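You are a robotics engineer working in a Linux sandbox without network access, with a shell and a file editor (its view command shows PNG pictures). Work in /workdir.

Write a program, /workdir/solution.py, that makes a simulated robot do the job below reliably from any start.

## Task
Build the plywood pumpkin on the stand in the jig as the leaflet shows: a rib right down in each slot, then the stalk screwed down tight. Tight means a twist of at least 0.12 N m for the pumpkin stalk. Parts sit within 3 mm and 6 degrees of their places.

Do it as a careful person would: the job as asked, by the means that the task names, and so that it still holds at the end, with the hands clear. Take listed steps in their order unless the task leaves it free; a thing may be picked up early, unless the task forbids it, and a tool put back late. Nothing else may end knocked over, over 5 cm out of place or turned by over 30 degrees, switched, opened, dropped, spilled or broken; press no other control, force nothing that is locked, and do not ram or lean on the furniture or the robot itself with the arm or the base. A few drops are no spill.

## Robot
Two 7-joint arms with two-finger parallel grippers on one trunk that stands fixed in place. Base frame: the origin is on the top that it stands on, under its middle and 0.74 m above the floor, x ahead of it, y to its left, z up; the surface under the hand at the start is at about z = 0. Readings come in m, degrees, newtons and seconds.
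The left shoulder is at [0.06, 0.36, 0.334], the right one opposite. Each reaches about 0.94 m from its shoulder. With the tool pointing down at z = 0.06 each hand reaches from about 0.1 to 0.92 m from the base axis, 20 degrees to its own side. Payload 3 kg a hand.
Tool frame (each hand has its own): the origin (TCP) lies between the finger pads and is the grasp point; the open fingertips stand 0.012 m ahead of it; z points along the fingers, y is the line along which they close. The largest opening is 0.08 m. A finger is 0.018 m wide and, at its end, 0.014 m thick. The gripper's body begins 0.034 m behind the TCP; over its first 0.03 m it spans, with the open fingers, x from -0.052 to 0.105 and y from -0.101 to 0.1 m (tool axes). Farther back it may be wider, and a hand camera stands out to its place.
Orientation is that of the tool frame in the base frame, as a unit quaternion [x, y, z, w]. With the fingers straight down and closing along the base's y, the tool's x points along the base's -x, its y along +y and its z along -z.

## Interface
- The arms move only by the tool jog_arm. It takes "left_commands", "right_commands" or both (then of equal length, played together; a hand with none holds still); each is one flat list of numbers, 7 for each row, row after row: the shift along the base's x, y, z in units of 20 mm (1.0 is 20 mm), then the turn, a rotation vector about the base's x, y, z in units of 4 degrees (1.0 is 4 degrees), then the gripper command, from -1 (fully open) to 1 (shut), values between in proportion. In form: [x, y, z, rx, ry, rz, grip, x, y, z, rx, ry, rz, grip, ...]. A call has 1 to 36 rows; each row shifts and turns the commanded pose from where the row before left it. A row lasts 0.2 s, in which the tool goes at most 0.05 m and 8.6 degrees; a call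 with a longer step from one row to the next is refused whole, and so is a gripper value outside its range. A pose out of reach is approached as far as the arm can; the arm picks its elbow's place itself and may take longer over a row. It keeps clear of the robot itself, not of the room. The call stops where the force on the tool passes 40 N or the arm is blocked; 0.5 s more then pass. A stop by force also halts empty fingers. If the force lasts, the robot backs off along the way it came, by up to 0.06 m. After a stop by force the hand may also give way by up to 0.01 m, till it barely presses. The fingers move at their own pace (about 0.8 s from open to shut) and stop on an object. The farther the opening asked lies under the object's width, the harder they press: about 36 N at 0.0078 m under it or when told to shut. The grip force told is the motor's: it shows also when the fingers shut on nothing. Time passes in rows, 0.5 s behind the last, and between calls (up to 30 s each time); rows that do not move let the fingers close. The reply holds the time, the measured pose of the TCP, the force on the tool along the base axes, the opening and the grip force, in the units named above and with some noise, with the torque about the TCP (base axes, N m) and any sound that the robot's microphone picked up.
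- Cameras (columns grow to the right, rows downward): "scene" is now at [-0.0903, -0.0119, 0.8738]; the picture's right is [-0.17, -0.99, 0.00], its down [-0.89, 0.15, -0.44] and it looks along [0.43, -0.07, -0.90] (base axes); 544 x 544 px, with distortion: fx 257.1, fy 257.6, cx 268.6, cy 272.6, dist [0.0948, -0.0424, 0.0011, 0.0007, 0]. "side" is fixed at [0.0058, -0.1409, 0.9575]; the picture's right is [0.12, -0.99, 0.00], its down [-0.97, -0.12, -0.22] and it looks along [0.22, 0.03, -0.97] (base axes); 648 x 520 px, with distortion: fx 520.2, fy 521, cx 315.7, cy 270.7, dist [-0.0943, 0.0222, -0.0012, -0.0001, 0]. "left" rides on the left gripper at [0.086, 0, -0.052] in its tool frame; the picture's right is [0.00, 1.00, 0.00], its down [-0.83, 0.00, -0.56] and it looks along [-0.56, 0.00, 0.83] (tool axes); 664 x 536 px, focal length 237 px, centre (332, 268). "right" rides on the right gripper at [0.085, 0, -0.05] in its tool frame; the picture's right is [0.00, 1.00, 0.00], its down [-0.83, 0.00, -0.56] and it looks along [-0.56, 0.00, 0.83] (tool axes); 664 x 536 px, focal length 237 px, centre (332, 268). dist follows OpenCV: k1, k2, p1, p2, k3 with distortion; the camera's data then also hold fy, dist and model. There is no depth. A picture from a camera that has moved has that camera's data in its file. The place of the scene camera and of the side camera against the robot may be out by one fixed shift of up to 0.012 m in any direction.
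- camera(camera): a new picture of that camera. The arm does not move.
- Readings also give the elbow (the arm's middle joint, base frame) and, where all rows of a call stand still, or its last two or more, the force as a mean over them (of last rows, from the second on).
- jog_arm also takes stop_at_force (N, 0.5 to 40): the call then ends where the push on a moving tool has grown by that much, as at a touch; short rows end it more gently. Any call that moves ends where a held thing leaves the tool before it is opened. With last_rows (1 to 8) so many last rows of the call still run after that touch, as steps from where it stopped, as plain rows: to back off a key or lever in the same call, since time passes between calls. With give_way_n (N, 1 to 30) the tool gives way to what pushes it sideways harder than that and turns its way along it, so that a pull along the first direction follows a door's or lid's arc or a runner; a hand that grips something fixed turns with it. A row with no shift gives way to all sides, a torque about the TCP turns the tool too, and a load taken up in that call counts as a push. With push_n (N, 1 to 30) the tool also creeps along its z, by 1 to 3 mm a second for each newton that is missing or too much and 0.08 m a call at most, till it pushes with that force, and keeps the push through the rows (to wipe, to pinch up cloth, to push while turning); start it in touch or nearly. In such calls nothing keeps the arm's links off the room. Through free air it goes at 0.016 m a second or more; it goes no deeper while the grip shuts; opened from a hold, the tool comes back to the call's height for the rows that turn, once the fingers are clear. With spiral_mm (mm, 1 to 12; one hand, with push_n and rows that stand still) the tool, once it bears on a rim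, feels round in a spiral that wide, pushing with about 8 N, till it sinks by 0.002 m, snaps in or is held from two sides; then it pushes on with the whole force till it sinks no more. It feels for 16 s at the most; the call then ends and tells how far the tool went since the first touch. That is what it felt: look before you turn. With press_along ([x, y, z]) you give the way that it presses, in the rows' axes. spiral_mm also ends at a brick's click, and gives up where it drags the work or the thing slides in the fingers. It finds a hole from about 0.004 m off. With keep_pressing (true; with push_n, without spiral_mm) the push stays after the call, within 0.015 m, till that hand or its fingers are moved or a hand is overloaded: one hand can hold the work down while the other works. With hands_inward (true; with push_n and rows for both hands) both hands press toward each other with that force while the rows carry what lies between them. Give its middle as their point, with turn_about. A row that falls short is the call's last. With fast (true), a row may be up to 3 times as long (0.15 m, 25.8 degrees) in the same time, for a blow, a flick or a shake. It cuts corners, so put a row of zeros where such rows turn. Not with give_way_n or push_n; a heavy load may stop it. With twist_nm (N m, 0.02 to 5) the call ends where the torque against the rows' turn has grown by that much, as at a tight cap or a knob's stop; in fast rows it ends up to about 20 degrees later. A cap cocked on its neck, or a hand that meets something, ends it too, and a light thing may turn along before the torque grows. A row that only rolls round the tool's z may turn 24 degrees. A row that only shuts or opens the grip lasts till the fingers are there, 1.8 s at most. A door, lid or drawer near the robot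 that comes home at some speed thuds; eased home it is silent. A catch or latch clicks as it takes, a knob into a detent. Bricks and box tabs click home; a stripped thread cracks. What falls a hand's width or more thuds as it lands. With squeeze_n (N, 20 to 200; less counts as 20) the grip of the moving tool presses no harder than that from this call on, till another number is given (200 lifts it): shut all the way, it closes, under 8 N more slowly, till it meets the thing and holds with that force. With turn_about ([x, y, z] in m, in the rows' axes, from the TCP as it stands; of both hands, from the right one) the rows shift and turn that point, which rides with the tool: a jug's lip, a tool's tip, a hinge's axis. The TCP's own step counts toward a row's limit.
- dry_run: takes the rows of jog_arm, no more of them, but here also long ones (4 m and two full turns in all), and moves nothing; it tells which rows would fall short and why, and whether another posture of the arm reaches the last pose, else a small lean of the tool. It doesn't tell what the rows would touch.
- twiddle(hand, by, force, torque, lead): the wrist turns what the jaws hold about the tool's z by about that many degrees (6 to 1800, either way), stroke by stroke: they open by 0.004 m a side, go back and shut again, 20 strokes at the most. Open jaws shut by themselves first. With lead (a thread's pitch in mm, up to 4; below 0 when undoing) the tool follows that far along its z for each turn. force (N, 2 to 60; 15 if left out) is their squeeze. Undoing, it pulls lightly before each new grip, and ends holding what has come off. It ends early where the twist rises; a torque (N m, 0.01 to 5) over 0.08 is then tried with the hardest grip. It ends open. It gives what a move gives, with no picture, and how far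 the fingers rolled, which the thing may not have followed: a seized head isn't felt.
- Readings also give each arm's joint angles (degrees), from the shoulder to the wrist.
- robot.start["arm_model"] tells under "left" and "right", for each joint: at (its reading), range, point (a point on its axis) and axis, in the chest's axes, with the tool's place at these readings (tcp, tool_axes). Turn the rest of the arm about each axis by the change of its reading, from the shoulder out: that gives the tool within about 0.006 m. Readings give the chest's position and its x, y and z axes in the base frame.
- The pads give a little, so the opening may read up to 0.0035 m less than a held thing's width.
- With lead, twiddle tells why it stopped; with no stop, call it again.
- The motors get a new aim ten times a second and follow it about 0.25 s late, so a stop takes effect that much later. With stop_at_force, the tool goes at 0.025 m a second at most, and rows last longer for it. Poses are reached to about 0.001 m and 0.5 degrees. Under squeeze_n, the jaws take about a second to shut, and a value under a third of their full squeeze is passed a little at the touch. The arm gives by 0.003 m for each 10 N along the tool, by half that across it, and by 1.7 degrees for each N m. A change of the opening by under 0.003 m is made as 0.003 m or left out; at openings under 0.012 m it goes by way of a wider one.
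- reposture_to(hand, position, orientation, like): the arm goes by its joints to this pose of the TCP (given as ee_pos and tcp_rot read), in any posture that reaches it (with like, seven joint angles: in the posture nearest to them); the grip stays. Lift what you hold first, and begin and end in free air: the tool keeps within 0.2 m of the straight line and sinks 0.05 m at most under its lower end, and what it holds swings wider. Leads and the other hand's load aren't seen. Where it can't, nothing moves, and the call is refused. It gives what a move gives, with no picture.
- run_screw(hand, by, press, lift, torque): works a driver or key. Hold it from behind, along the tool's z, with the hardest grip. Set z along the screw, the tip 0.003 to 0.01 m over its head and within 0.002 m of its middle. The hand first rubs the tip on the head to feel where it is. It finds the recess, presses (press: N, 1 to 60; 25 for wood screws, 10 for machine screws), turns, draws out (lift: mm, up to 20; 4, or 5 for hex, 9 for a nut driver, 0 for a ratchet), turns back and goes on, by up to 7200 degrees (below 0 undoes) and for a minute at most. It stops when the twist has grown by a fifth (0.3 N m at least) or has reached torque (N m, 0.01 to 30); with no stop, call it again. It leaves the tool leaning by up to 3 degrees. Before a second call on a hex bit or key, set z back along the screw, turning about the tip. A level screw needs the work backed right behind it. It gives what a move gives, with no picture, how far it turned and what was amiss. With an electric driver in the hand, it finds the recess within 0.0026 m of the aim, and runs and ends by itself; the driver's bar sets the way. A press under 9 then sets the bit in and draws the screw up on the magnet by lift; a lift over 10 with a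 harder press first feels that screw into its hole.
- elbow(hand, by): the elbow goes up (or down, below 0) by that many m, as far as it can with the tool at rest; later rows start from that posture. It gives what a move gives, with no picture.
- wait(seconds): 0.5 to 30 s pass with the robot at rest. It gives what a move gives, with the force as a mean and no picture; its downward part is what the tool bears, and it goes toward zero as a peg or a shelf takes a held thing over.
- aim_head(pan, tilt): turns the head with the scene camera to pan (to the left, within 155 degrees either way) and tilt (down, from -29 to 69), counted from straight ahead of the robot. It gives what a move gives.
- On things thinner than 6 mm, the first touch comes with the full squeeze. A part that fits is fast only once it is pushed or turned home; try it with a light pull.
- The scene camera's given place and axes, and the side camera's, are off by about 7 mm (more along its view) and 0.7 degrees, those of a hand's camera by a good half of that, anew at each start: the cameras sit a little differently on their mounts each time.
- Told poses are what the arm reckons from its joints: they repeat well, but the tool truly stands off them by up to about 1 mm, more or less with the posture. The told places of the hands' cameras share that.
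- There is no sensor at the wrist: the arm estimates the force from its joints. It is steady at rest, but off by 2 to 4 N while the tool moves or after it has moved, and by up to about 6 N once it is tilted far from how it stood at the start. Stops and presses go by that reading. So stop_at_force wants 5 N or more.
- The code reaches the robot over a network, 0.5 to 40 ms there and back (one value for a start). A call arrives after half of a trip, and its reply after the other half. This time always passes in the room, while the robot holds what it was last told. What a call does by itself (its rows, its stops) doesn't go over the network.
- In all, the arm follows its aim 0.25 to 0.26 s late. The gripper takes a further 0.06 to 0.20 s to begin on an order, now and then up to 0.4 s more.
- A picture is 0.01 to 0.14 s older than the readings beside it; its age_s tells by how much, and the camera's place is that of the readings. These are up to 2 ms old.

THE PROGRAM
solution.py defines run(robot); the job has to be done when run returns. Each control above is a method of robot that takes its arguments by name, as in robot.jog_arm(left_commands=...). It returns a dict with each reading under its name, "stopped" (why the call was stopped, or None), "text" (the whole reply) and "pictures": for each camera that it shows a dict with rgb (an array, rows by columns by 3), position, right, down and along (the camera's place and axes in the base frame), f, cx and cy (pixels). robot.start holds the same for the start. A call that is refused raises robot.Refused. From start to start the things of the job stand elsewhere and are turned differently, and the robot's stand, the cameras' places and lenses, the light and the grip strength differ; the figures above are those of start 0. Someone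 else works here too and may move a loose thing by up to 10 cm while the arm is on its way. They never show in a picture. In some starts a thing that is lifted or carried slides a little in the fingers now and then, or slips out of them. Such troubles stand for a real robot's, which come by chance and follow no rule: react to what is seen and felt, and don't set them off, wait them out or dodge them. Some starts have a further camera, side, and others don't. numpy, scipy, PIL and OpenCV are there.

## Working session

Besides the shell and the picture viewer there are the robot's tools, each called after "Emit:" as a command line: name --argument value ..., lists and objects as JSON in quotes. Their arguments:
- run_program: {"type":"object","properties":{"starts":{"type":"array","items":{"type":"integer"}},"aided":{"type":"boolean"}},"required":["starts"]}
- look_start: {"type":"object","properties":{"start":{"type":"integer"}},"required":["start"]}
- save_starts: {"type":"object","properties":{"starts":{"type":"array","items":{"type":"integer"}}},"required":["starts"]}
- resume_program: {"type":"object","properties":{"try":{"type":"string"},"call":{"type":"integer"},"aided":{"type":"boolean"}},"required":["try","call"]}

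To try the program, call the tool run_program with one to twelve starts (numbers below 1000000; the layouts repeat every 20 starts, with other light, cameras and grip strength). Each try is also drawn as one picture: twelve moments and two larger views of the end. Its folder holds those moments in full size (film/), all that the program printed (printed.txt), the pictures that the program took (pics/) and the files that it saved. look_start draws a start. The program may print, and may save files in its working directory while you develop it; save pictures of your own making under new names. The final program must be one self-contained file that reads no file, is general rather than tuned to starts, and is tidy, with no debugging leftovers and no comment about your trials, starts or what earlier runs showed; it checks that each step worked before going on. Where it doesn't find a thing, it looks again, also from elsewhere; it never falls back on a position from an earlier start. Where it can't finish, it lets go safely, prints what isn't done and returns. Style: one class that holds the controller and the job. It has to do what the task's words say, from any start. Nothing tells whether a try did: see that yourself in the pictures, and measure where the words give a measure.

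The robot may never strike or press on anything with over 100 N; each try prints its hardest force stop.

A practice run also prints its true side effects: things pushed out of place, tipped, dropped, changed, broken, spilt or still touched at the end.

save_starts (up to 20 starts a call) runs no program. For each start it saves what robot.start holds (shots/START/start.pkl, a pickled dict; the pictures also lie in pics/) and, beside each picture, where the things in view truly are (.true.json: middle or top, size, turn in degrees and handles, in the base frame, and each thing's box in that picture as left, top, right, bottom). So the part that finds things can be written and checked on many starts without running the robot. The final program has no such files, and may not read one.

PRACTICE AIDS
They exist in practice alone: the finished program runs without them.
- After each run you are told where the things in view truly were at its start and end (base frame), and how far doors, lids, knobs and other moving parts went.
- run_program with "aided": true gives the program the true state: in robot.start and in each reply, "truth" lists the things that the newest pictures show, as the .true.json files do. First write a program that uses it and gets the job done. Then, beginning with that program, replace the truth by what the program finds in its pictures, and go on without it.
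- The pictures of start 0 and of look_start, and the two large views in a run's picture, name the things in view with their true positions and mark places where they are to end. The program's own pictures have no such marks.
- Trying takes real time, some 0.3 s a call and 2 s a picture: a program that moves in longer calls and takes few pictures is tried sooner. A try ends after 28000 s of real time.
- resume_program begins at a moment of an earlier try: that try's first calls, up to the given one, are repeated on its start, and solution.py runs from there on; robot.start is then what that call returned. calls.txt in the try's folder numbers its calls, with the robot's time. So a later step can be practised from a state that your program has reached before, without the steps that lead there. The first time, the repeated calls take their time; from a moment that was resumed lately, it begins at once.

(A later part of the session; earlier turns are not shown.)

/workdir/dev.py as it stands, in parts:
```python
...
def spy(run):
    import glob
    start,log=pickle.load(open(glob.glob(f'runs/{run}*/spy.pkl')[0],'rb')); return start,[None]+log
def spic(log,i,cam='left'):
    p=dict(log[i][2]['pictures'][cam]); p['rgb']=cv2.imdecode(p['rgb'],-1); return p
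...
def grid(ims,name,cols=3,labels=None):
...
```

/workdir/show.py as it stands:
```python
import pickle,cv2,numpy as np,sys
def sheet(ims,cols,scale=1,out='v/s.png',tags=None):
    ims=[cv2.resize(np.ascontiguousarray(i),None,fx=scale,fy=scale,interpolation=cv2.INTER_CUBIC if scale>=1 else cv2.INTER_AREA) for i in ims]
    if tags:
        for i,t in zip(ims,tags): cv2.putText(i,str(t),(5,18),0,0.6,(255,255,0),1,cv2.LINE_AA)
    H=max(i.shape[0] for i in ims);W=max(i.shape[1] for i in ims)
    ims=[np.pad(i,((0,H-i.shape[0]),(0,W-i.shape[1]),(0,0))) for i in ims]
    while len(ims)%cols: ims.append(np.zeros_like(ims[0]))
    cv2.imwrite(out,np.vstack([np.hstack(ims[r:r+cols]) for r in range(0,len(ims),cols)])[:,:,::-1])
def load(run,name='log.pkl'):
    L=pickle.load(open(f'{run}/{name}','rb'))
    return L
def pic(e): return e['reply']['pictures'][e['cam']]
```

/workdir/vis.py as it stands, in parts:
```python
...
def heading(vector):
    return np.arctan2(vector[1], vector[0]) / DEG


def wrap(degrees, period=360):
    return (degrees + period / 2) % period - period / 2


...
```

```bash
cd /workdir; grep -v 'dry no' runs/009_start19/trace.txt | sed 's/np.float64//g' | grep -E '^    |twi' | cut -c1-200
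```

```text
    survey [-3.1 -1.5 -1.8] [-0.2 -0.1 -0.1] [ 364.7 -185.2    0. ] [-0.   0.   0.1] [0.94, 0.96, 0.98, 0.92, 0.96, 0.96, 0.98] [ 136.7 -258.1    0.4] [ -0.   -0.1 -20.2]
    plan 30 0 -14
    pre [ 0.  -0.8  0.1] [ 0.   0.1 -0.1] 0.95
    grip [-0.7 -0.4  0.5] [-0.  -0.   0.3] 0.9 0.85
    held [([[0.0, -0.1, 0.0], [0.0, -0.0, 0.0]], 0.9, 0.53), ([[-1.3, -0.1, 0.1], [-0.8, -0.0, 0.2]], 0.9, 0.76)]
    carry 1
    held [([[0.0, -0.3, 0.1], [0.0, -0.0, 0.1]], 0.86, 0.44), ([[0.2, -0.3, 0.1], [-0.7, -0.0, -0.1]], 0.87, 0.89)]
    stand [-0.1 -0.1 -0.2] [-0. -0.  0.] 0.93 362
    gap 0.9 [[0.5, 0.1], [0.5, -0.3]]
    stand [0.8 0.3 0.3] [-0.  -0.   0.1] 0.93 388
    check 30 [ 0.3 -0.2  0.3] 0.91 71
    plan 330 0 -8
    pre [ 0.2 -0.6  0.1] [ 0.   0.1 -0.1] 0.89
    grip [-0.7  0.4  0.4] [-0.2 -0.   0.1] 0.9 0.92
    held [([[0.0, -0.0, 0.0], [0.0, 0.0, 0.0]], 0.87, 0.47), ([[-1.1, -0.0, 0.3], [-0.7, -0.0, 0.4]], 0.95, 0.94)]
    carry 1
    held [([[0.0, 0.1, 0.0], [0.0, 0.0, 0.0]], 0.93, 0.89), ([[0.4, 0.1, -0.1], [0.3, 0.0, -0.1]], 0.93, 0.89)]
    stand [-0.5  0.  -0.1] [-0.1  0.1 -0. ] 0.88 376
    gap 12.3 [[0.3, 0.1], [0.5, -0.3]]
    SPIRAL gap 1.3
    stand [-0.9 -1.7  0.2] [ 0.  0. -0.] 0.9 411
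    check 330 [0.2 0.3 0.5] 0.84 69
    plan 270 0 0
    pre [-0.1 -0.6  0.1] [-0.   0.1 -0.1] 0.91
    grip [-0.5 -0.5 -0.1] [ 0.  -0.1  0.3] 0.94 0.92
    held [([[-0.0, -0.2, 0.0], [-0.0, -0.0, 0.0]], 0.96, 0.92), ([[-0.2, -0.2, 0.0], [0.0, -0.0, 0.1]], 0.96, 0.92)]
    carry 1
    held [([[0.0, -0.1, 0.0], [0.0, 0.0, 0.0]], 0.92, 0.89), ([[0.3, -0.1, -0.1], [0.1, 0.0, -0.1]], 0.92, 0.89)]
    stand [0.2 0.3 0.1] [-0. -0.  0.] 0.93 405
    gap 10.6 [[0.2, 0.3], [0.3, -0.1]]
    SPIRAL gap -0.5
    stand [-0.1  1.   0.3] [0.  0.1 0.6] 0.89 408
    check 270 [ 0.1 -0.1 -0.1] 0.8 70
    plan 210 0 0
    pre [ 0.2 -0.4 -0.1] [ 0.2 -0.  -0.1] 0.91
    grip [-0.  -0.4  0.2] [0.1 0.  0. ] 0.95 0.92
    held [([[-0.0, -0.4, 0.0], [0.0, -0.0, 0.0]], 0.96, 0.92), ([[-0.2, -0.4, 0.2], [-0.2, -0.0, 0.2]], 0.96, 0.92)]
    carry 1
    held [([[0.0, 0.2, 0.0], [0.0, 0.0, 0.0]], 0.93, 0.89), ([[0.3, 0.2, -0.0], [0.1, 0.0, -0.1]], 0.93, 0.89)]
    stand [-0.3 -0.5 -0.3] [-0.1  0.   0.1] 0.88 316
    gap 11.4 [[-1.0, 0.1], [-0.7, 0.3]]
    SPIRAL gap -0.3
    stand [ 1.  -0.1  0.4] [ 0.1 -0.  -0.1] 0.88 355
    check 210 [ 0.2 -0.2  0.6] 0.85 82
    plan 150 0 0
    pre [-0.1 -0.8  0. ] [0.1 0.  0.2] 0.91
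    grip [0.  0.  0.2] [-0.2  0.  -0.2] 0.95 0.92
    held [([[-0.0, -0.1, 0.0], [-0.0, -0.0, 0.0]], 0.96, 0.92), ([[-0.3, -0.1, 0.3], [-0.3, -0.0, 0.3]], 0.96, 0.92)]
    carry 1
    held [([[0.0, 0.2, 0.0], [0.0, 0.0, 0.0]], 0.93, 0.89), ([[0.6, 0.2, 0.1], [0.1, 0.0, -0.0]], 0.93, 0.89)]
    stand [-0.   0.2 -0.4] [0.  0.  0.1] 0.9 265
    gap 12.3 [[0.2, -0.3], [-0.3, -0.5]]
    SPIRAL gap -0.1
    stand [0.4 0.4 0. ] [ 0.  -0.  -0.1] 0.9 316
    check 150 [ 0.1 -0.   0.1] 0.91 59
    plan 90 0 0
    pre [-0.6 -0.9  0. ] [-0.2  0.1 -0.2] 0.92
    grip [0.1 0.1 0.2] [0.2 0.  0.2] 0.95 0.92
    held [([[-0.0, -0.2, 0.0], [0.0, -0.0, 0.0]], 0.81, 0.92), ([[-0.2, -0.2, 0.4], [-0.3, -0.0, 0.4]], 0.85, 0.92)]
    carry 1
    held [([[-0.0, -0.1, -0.0], [-0.0, -0.0, -0.0]], 0.89, 0.89), ([[0.2, -0.1, 0.7], [-0.5, -0.1, 0.6]], 0.91, 0.89)]
    stand [-0.  -0.4 -0.1] [ 0.  -0.1 -0.1] 0.88 292
    gap 11.9 [[-0.3, -0.4], [-0.4, -0.2]]
    SPIRAL gap -0.6
    stand [-1.1  1.2 -0.1] [ 0.   0.  -0.7] 0.79 277
    check 90 [ 0.2 -0.2  0.6] 0.86 59
    stalk at [ 135.9 -257.7    0. ] [ -0.   -0.  -17.8] 0.92
    stalk plan -32 -120.0
    stalk near ('[ 136.1 -257.1    0.2] [ -0.   -0.  -14.7]', 0.94)
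    stalk near ('[ 136.3 -257.2    0.3] [  0.    0.  -22.6]', 0.92)
    held stalk [18.6 -0.2 31.3] [-148.3    4.    82.8] 0.78
    stalk at [ 199.7 -143.1    0.1] [ -0.1  -0.  -19.7] 0.92
    stalk plan 0 -230.0
    stalk near ('[ 199.6 -143.2    0.2] [ -0.1   0.1 -20.6]', 0.91)
    stalk near ('[ 200.4 -143.     0.2] [ -0.2   0.  -21. ]', 0.89)
    held stalk [-0.3  0.  27.7] [-179.8   -0.2  -36.5] 0.8
    held stalk [-0.3 -0.  27.8] [-179.9    0.   -27.4] 0.76
    stand [-0.1  0.6  0.3] [ 0.  0. -0.] 0.9 310
    foot [  0.2 -31.7 149.8]
    held stalk [-0.2 -0.  27.8] [-179.9    0.2  -28.1] 0.81
    stand [ 0.  -0.3 -0.1] [-0. -0.  0.] 0.92 200
    foot [ -0.6   0.3 137.2]
    held stalk [-0.2 -0.1 27.8] [-179.9    0.2  -29. ] 0.8
    stand [ 0.  -0.1 -0. ] [-0. -0. -0.] 0.95 180
    foot [ -0.4   0.3 130.2]
    held stalk [-0.2 -0.  27.8] [-180.     0.2  -30. ] 0.8
    stand [-0.1  0.2 -0.1] [-0.  -0.   0.1] 0.9 186
    foot [  0.6  -0.6 131.1]
    ON [  0.1   0.4 124.7]
    turned [  0.5  -0.1 124.3]
    turned [  0.4  -0.6 123.9]
    held stalk [-0.  -0.1 27.8] [180.    0.5 -30.3] 0.81
    turned, seen [  0.6  -0.6 123.9]
314 twi t316.3 [ 364.2 -183.3  149.2] w0.0372 F[0.9, -0.9, 0.8] ['hand', 'by', 'force', 'torque', 'lead'] ['fingers rolled: 940.0', 'strokes: 6'] 
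    twiddle None [  0.6   1.  121.4] [-0.14, 0.06, 0.12]
315 twi t378.8 [ 364.4 -184.3  146.5] w0.0369 F[1.1, -0.7, 0.1] ['hand', 'by', 'force', 'torque', 'lead'] ['fingers rolled: 930.0', 'strokes: 6'] 
    twiddle None [  0.7  -0.5 118.7] [-0.07, -0.02, -0.1]
316 twi t403.6 [ 364.  -184.1  145.9] w0.0357 F[0.1, -0.9, 1.1] ['hand', 'by', 'force', 'torque', 'lead'] ['fingers rolled: 135.0', 'strokes: 3', 'stopped: the twist at the wrist rose to the torque as
    twiddle the twist at the wrist rose to the torque asked for [  0.2  -0.1 118.1] [-0.04, -0.19, 0.0]
    end stalk ('[  0.7  -0.9 117.8] [-0.  -0.  -1.3]', 0.8612162784298133)
```

```bash
cd /workdir; grep -v 'dry no' runs/009_start1/trace.txt | sed 's/np.float64//g' | awk '/plan 150/,/plan 90/' | cut -c1-240; grep -E '^    (gap|SPIRAL|ON|turned|foot|twiddle|end|stalk|held stalk)' runs/009_start1/trace.txt | cut -c1-200
```

```text
    plan 150 0 0
75 jog t121.6 [364.4  50.7 162. ] w0.024 F[-0.5, 1.1, 0.4] [] [] 
76 cam
    pre [-0.3 -0.3 -0.1] [ 0.1 -0.   0.1] 0.91
77 jog t124.5 [364.6  49.9 111.5] w0.024 F[1.0, 2.4, 0.4] ['stop_at_force'] [] | rib [-1 -1 44] z[0.009, 0.125] y90.0 t0
78 jog t125.8 [364.9  49.9 111.6] w0.008 F[1.0, 1.6, 1.1] [] [] | rib [-1  0 45] z[0.009, 0.125] y90.0 t0
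79 cam
    grip [-0.3 -0.3  0.3] [ 0.1 -0.   0.3] 0.94 0.92
80 jog t127.0 [364.7  49.7 136.8] w0.008 F[-0.7, 1.5, -0.9] [] [] | rib [-1  0 44] z[0.035, 0.15] y90.0 t0
81 cam
    held [([[-0.0, 0.0, -0.0], [-0.0, -0.0, -0.0]], 0.94, 0.92), ([[-0.0, 0.0, -0.3], [0.2, -0.0, -0.3]], 0.93, 0.92)]
    carry 3
84 jog t128.7 [364.7  49.5 219.2] w0.0 F[-0.4, 0.6, -0.2] [] ['row 4 : the held thing left the tool; the commanded pose is '] 
85 cam
    LOST 150
86 jog t130.1 [364.6  49.5 219.3] w0.0797 F[-0.4, 0.3, 0.2] [] [] 
87 jog t134.2 [364.5  50.  300.2] w0.0797 F[-2.4, 0.1, 1.4] [] [] 
88 cam
89 jog t137.2 [364.4  49.8 300.3] w0.0797 F[-0.3, 0.3, 0.5] [] [] 
90 cam
91 jog t140.2 [364.6  49.9 300.7] w0.0797 F[-0.6, 0.9, 0.2] [] [] 
92 cam
    plan 90 0 0
    gap 11.1 [[1.1, -0.0], [0.6, -0.2]]
    SPIRAL gap -0.3
    gap -1.0 [[0.5, -0.1], [1.2, 0.1]]
    gap -0.3 [[0.4, 1.0], [0.3, 0.6]]
    gap -0.2 [[-0.1, -0.4], [-0.2, -0.4]]
    gap 11.1 [[0.2, 0.5], [0.3, 0.5]]
    SPIRAL gap -0.1
    stalk at [ 186.3 -117.4    0. ] [-0.   0.  10.9] 0.87
    stalk plan 0 -160.0
    stalk near ('[ 186.5 -117.6    0.1] [-0. -0.  9.]', 0.82)
    stalk near ('[ 186.5 -117.9    0.4] [ 0.  -0.   8.3]', 0.86)
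    held stalk [ 0.5  0.  28.1] [-179.7   -0.    11.5] 0.89
    held stalk [ 0.7  0.1 28.1] [-179.8    0.4   12.5] 0.85
    foot [  0.6 -30.1 150.2]
    held stalk [ 0.9  0.2 28. ] [-179.9    0.5   11.6] 0.85
    foot [ -0.4   0.4 136.6]
    held stalk [ 0.9  0.1 28. ] [-179.8    0.5   12.6] 0.82
    foot [ -0.5   0.2 131.2]
    held stalk [ 0.9  0.1 28. ] [-179.7    0.5   12.9] 0.82
    foot [  0.6  -0.  130.9]
    ON [ -0.    0.2 123.9]
    turned [  0.2  -0.1 123.7]
    turned [  0.   -0.9 123.5]
    held stalk [ 1.2  0.2 27.9] [-179.7    0.6   12.7] 0.82
    turned, seen [  0.2  -1.1 123.6]
    twiddle None [  0.1  -2.8 122.2] [0.02, 0.35, 0.02]
    twiddle None [ -0.5  -1.5 120.2] [-0.13, -0.06, -0.07]
    twiddle the twist at the wrist rose to the torque asked for [  0.2  -1.  119.9] [-0.01, 0.32, -0.02]
    end stalk ('[ -0.1  -0.9 117.7] [ 0.1 -0.1 17.6]', 0.7807979646399118)
```

```bash
cd /workdir; sed -n '/^81 cam/,/^84 /p' runs/009_start1/trace.txt | cut -c1-100; python - <<'E'
from dev import *
s,L=spy('009_start1/')if 0 else pickle.load(open('runs/009_start1/spy.pkl','rb')); L=[None]+L
print(L[82][2]['text'][:600]); print(L[83][2]['text'][:600])
print([t for t in L[92][2]['truth'] if 'rib' in t['name'] and t['centre'][2]<0.06])
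ids=[85,88,90,92]
grid([spic(L,i)['rgb'][:445] for i in ids],'a',2,ids)
E
```

```text
81 cam
    held [([[-0.0, 0.0, -0.0], [-0.0, -0.0, -0.0]], 0.94, 0.92), ([[-0.0, 0.0, -0.3], [0.2, -0.0, -0
82 dry no
83 dry no
    carry 3
84 jog t128.7 [364.7  49.5 219.2] w0.0 F[-0.4, 0.6, -0.2] [] ['row 4 : the held thing left the tool;
left hand would fall short: row 1 (row 1: joint 1 at its end (1 is at the shoulder); short by 0.004 m and 1.0 degrees; another posture of the arm reaches the last pose)
left hand would fall short: row 2 (row 2: joint 1 at its end (1 is at the shoulder); short by 0.008 m and 0.0 degrees; another posture of the arm reaches the last pose)
[{'name': 'pumpkin rib', 'centre': [0.363, 0.131, 0.038], 'size': [0.076, 0.008, 0.116], 'yaw': 84.0, 'tilt': 88, 'foot_top_z': [-0.002, 0.077]}]
```

View /workdir/v/a.png

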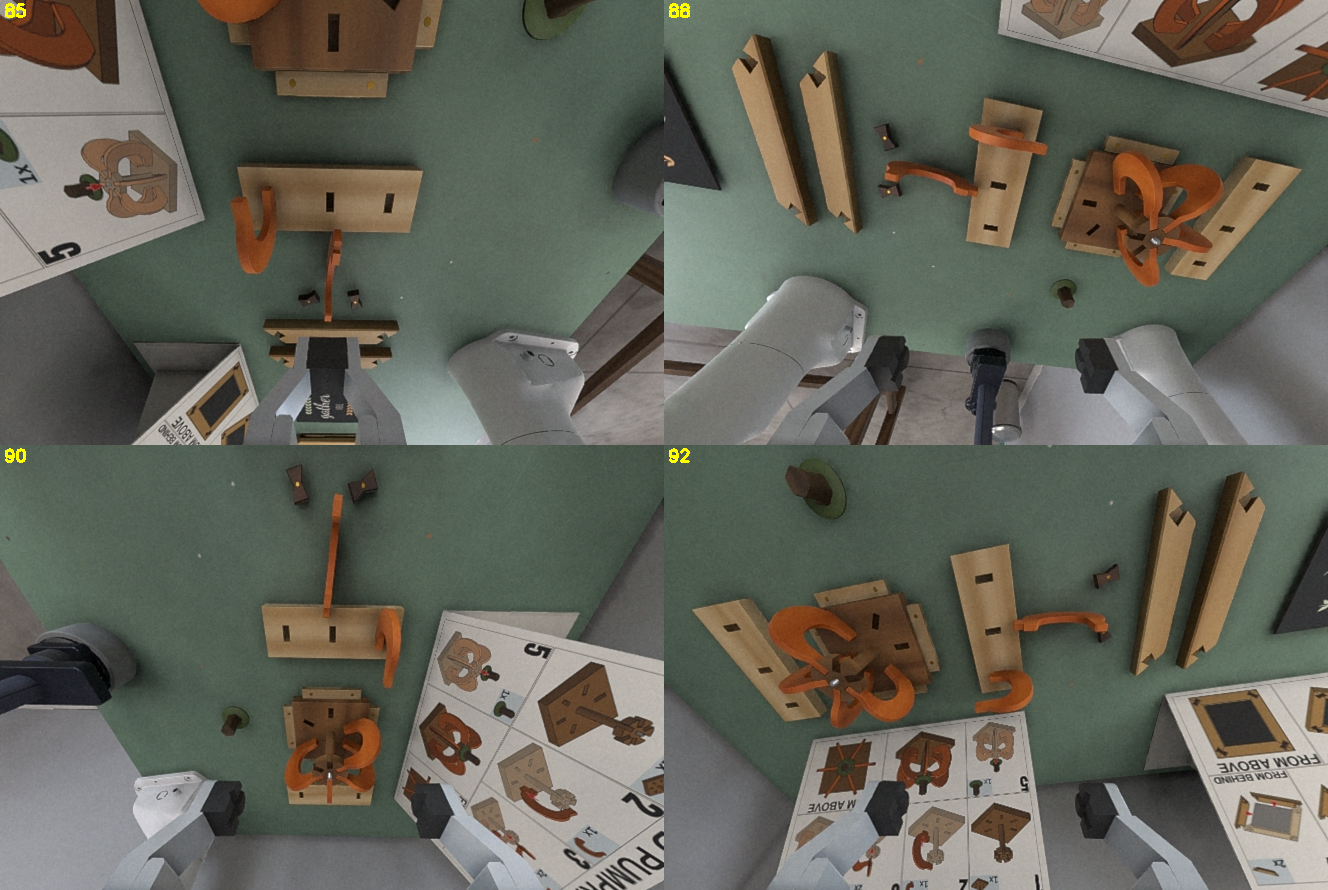

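```bash
cd /workdir; python - <<'E'
from dev import *
for run in ('009_start1','009_start19'):
    s,L=pickle.load(open(f'runs/{run}/spy.pkl','rb'))
    last=None
    for i,(n,k,r) in enumerate(L,1):
        if n in('jog_arm','twiddle'):
            q=np.array(r['left_joint angles'] if 'left_joint angles' in r else r['left_joints'])
            if last is None or np.abs(q-last).max()>25:
                R=Rotation.from_quat(r['left_tcp_rot']).as_matrix()
                print(i,np.round(np.array(r['left_ee_pos'])*1000).astype(int),int(wrap(heading(-R[:,0])+103)-103),q.round().astype(int),np.round(r['left_elbow'],2)); last=q
    print()
print([k for k in r])
E
```

```text
1 [558  46 370] 0 [ 28   6   4 106   0  69  33] [0.16 0.3  0.64]
3 [300 -51 359] -89 [ 43 -14  16 130   4  64 -33] [0.05 0.34 0.66]
5 [ 380 -129  201] -149 [ 42  16  15 118  -6  46 -89] [0.17 0.23 0.62]
7 [ 362 -119  200] -89 [ 48  13  10 123  -3  44 -30] [0.15 0.24 0.62]
9 [ 344 -129  201] -30 [ 58  13   2 123  -1  44  30] [0.14 0.23 0.62]
11 [ 323 -145  200] 10 [ 63  13  -1 122   0  44  72] [0.13 0.22 0.62]
14 [ 429 -320  161] -90 [ 53  55  14  61 -12  66 -24] [0.23 0.1  0.45]
22 [ 406 -111  136] 29 [ 62  22  -9 120   5  38  80] [0.16 0.19 0.6 ]
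30 [ 364 -322  162] -90 [ 55  48  15  73 -13  61 -18] [0.21 0.11 0.49]
38 [ 406 -158  136] -29 [ 54  27   2 111  -2  41  28] [0.18 0.18 0.58]
45 [ 300 -320  162] -89 [ 59  42  15  83 -12  56 -12] [0.18 0.12 0.52]
53 [ 363 -184  135] -90 [ 46  29  16 111 -11  42 -22] [0.2  0.19 0.57]
60 [299  51 162] -269 [  89  -10  -38  157  -12   31 -208] [0.11 0.35 0.66]
62 [300  50 112] -270 [ 153   -6 -104  157  -17   22 -206] [0.15 0.31 0.65]
65 [300  50 137] -270 [ 123  -11  -75  157  -23   28 -202] [0.15 0.35 0.65]
68 [ 321 -159  137] -150 [ 121   41  -60  118   48   50 -118] [-0.    0.12  0.55]
75 [364  51 162] -270 [ 127  -12  -85  149  -22   34 -209] [0.16 0.36 0.64]
77 [365  50 112] -270 [ 148  -27 -109  146  -48   34 -191] [0.24 0.38 0.6 ]
84 [365  50 219] -269 [ 119  -31  -74  145  -39   51 -196] [0.2  0.45 0.62]
87 [364  50 300] -170 [  94  -25  -46  142  -21   58 -108] [0.12 0.44 0.64]
89 [364  50 300] -89 [ 79 -20 -32 142 -13  56 -34] [0.09 0.41 0.65]
91 [365  50 301] -10 [ 67 -18 -21 142  -8  55  42] [0.08 0.4  0.66]
94 [426  50 178] -256 [ 135  -37  -95  137  -50   51 -182] [0.26 0.44 0.58]
103 [365 -86 137] -270 [ 164  -54 -104  124  -64   60 -174] [0.34 0.36 0.5 ]
110 [ 200 -117  289] -169 [154 -26 -76 130 -30  60 -74] [0.2  0.34 0.63]
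112 [ 201 -118  290] -90 [134 -11 -59 132 -12  54  -7] [0.12 0.32 0.65]
115 [ 186 -118  158] -159 [132  14 -56 138  20  36 -99] [0.03 0.22 0.63]
119 [ 186 -118   28] -160 [ 114   33  -32  133   45   24 -117] [0.01 0.13 0.56]
123 [ 365 -165  178] -90 [113  37 -58 112  39  53 -55] [0.04 0.13 0.56]
132 [ 365 -134  152] -149 [ 102   28  -45  119   29   44 -111] [0.08 0.15 0.59]
133 [ 365 -135  152] -210 [  89   23  -31  120   18   42 -164] [0.11 0.17 0.6 ]
135 [ 365 -136  151] -240 [  20   26   39  119  -24   43 -167] [0.23 0.24 0.59]
136 [ 365 -135  149] -281 [   3   36   58  118  -42   49 -195] [0.28 0.28 0.56]
137 [ 364 -134  148] -210 [  12   30   47  119  -32   44 -131] [0.25 0.26 0.58]

1 [522   0 370] 0 [ 33   5   5 107   0  68  38] [0.15 0.29 0.64]
3 [300 -50 359] -90 [ 45 -14  14 130   4  64 -33] [0.05 0.34 0.66]
5 [ 387 -176  200] -150 [ 45  23  15 108  -8  50 -86] [0.18 0.21 0.59]
7 [ 368 -166  200] -89 [ 54  19   6 113  -2  48 -28] [0.16 0.21 0.6 ]
9 [ 352 -176  200] -30 [ 62  19  -1 113   0  48  31] [0.15 0.2  0.61]
11 [ 328 -194  201] 10 [ 71  20  -8 112   4  49  72] [0.13 0.19 0.6 ]
16 [ 431 -370  162] -90 [ 54  57  13  60  -5  51 -27] [0.23 0.1  0.44]
24 [ 408 -160  136] 29 [ 82  31 -24 111  -3  41  93] [0.13 0.14 0.57]
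32 [ 366 -370  161] -89 [ 60  52  10  66  -6  55 -20] [0.2  0.09 0.46]
40 [ 409 -210  136] -30 [ 66  32  -8 106   0  35  30] [0.17 0.15 0.56]
48 [ 300 -371  162] -89 [ 66  52   9  64  -8  64 -15] [0.17 0.08 0.46]
56 [ 364 -236  136] -90 [ 56  35   8  99  -6  47 -24] [0.19 0.15 0.55]
64 [299  -1 162] -269 [ -38   33   90  146  -50   46 -178] [0.25 0.4  0.6 ]
72 [ 323 -211  138] -149 [ 25  37  43 108 -34  48 -63] [0.25 0.21 0.55]
80 [364   0 163] -269 [ -34   32   82  140  -46   45 -188] [0.25 0.39 0.6 ]
88 [ 323 -162  137] -209 [  11   36   54  118  -40   46 -120] [0.27 0.25 0.56]
96 [430   0 162] -270 [ -29   34   73  131  -46   48 -194] [0.27 0.39 0.58]
104 [ 365 -137  136] -269 [   0   43   62  117  -50   52 -179] [0.3  0.29 0.54]
111 [ 200 -221  290] -170 [ 21  20  61 110 -20  61 -80] [0.17 0.24 0.62]
113 [ 200 -219  290] -89 [ 32  15  48 111 -13  59  -4] [0.14 0.24 0.62]
266 [ 170 -199  146] -119 [ 18  31  57 138   4   4 -58] [0.23 0.23 0.58]
270 [ 136 -257   37] -120 [ 44  47  36 123   1  -4 -56] [0.23 0.13 0.5 ]
275 [ 200 -140   48] -59 [ 72  34  13 142  37 -31 -17] [0.12 0.12 0.55]
279 [ 199 -140  218] -60 [164  15 -80 148  42   0 -14] [-0.01  0.25  0.64]
295 [ 200 -143  122] -179 [ 103   16  -26  139   13   18 -113] [0.06 0.2  0.62]
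296 [ 200 -142   78] -229 [  87   22  -11  133   10   25 -163] [0.09 0.17 0.6 ]
302 [ 364 -216  178] -90 [ 93  33 -34 103  23  52 -42] [0.1  0.13 0.56]
311 [ 365 -184  152] -150 [ 81  28 -22 110  14  44 -99] [0.12 0.15 0.58]
312 [ 365 -185  152] -210 [  69   26   -9  111    6   44 -153] [0.15 0.17 0.58]
314 [ 364 -183  149] -250 [  20   35   44  109  -34   49 -168] [0.26 0.23 0.56]
316 [ 364 -184  146] -219 [  18   36   46  110  -35   48 -137] [0.26 0.23 0.55]

['stopped', 'text', 't', 'left_ee_pos', 'left_tcp_rot', 'left_contact_force', 'left_torque', 'left_gripper_width', 'left_grip_force', 'left_joint angles', 'left_elbow', 'right_ee_pos', 'right_tcp_rot', 'right_contact_force', 'right_torque', 'right_gripper_width', 'right_grip_force', 'right_joint angles', 'right_elbow', "left joints allow a turn about the tool's z of", 'chest position', 'chest axes', 'head pan, tilt', 'truth', 'pictures']
```

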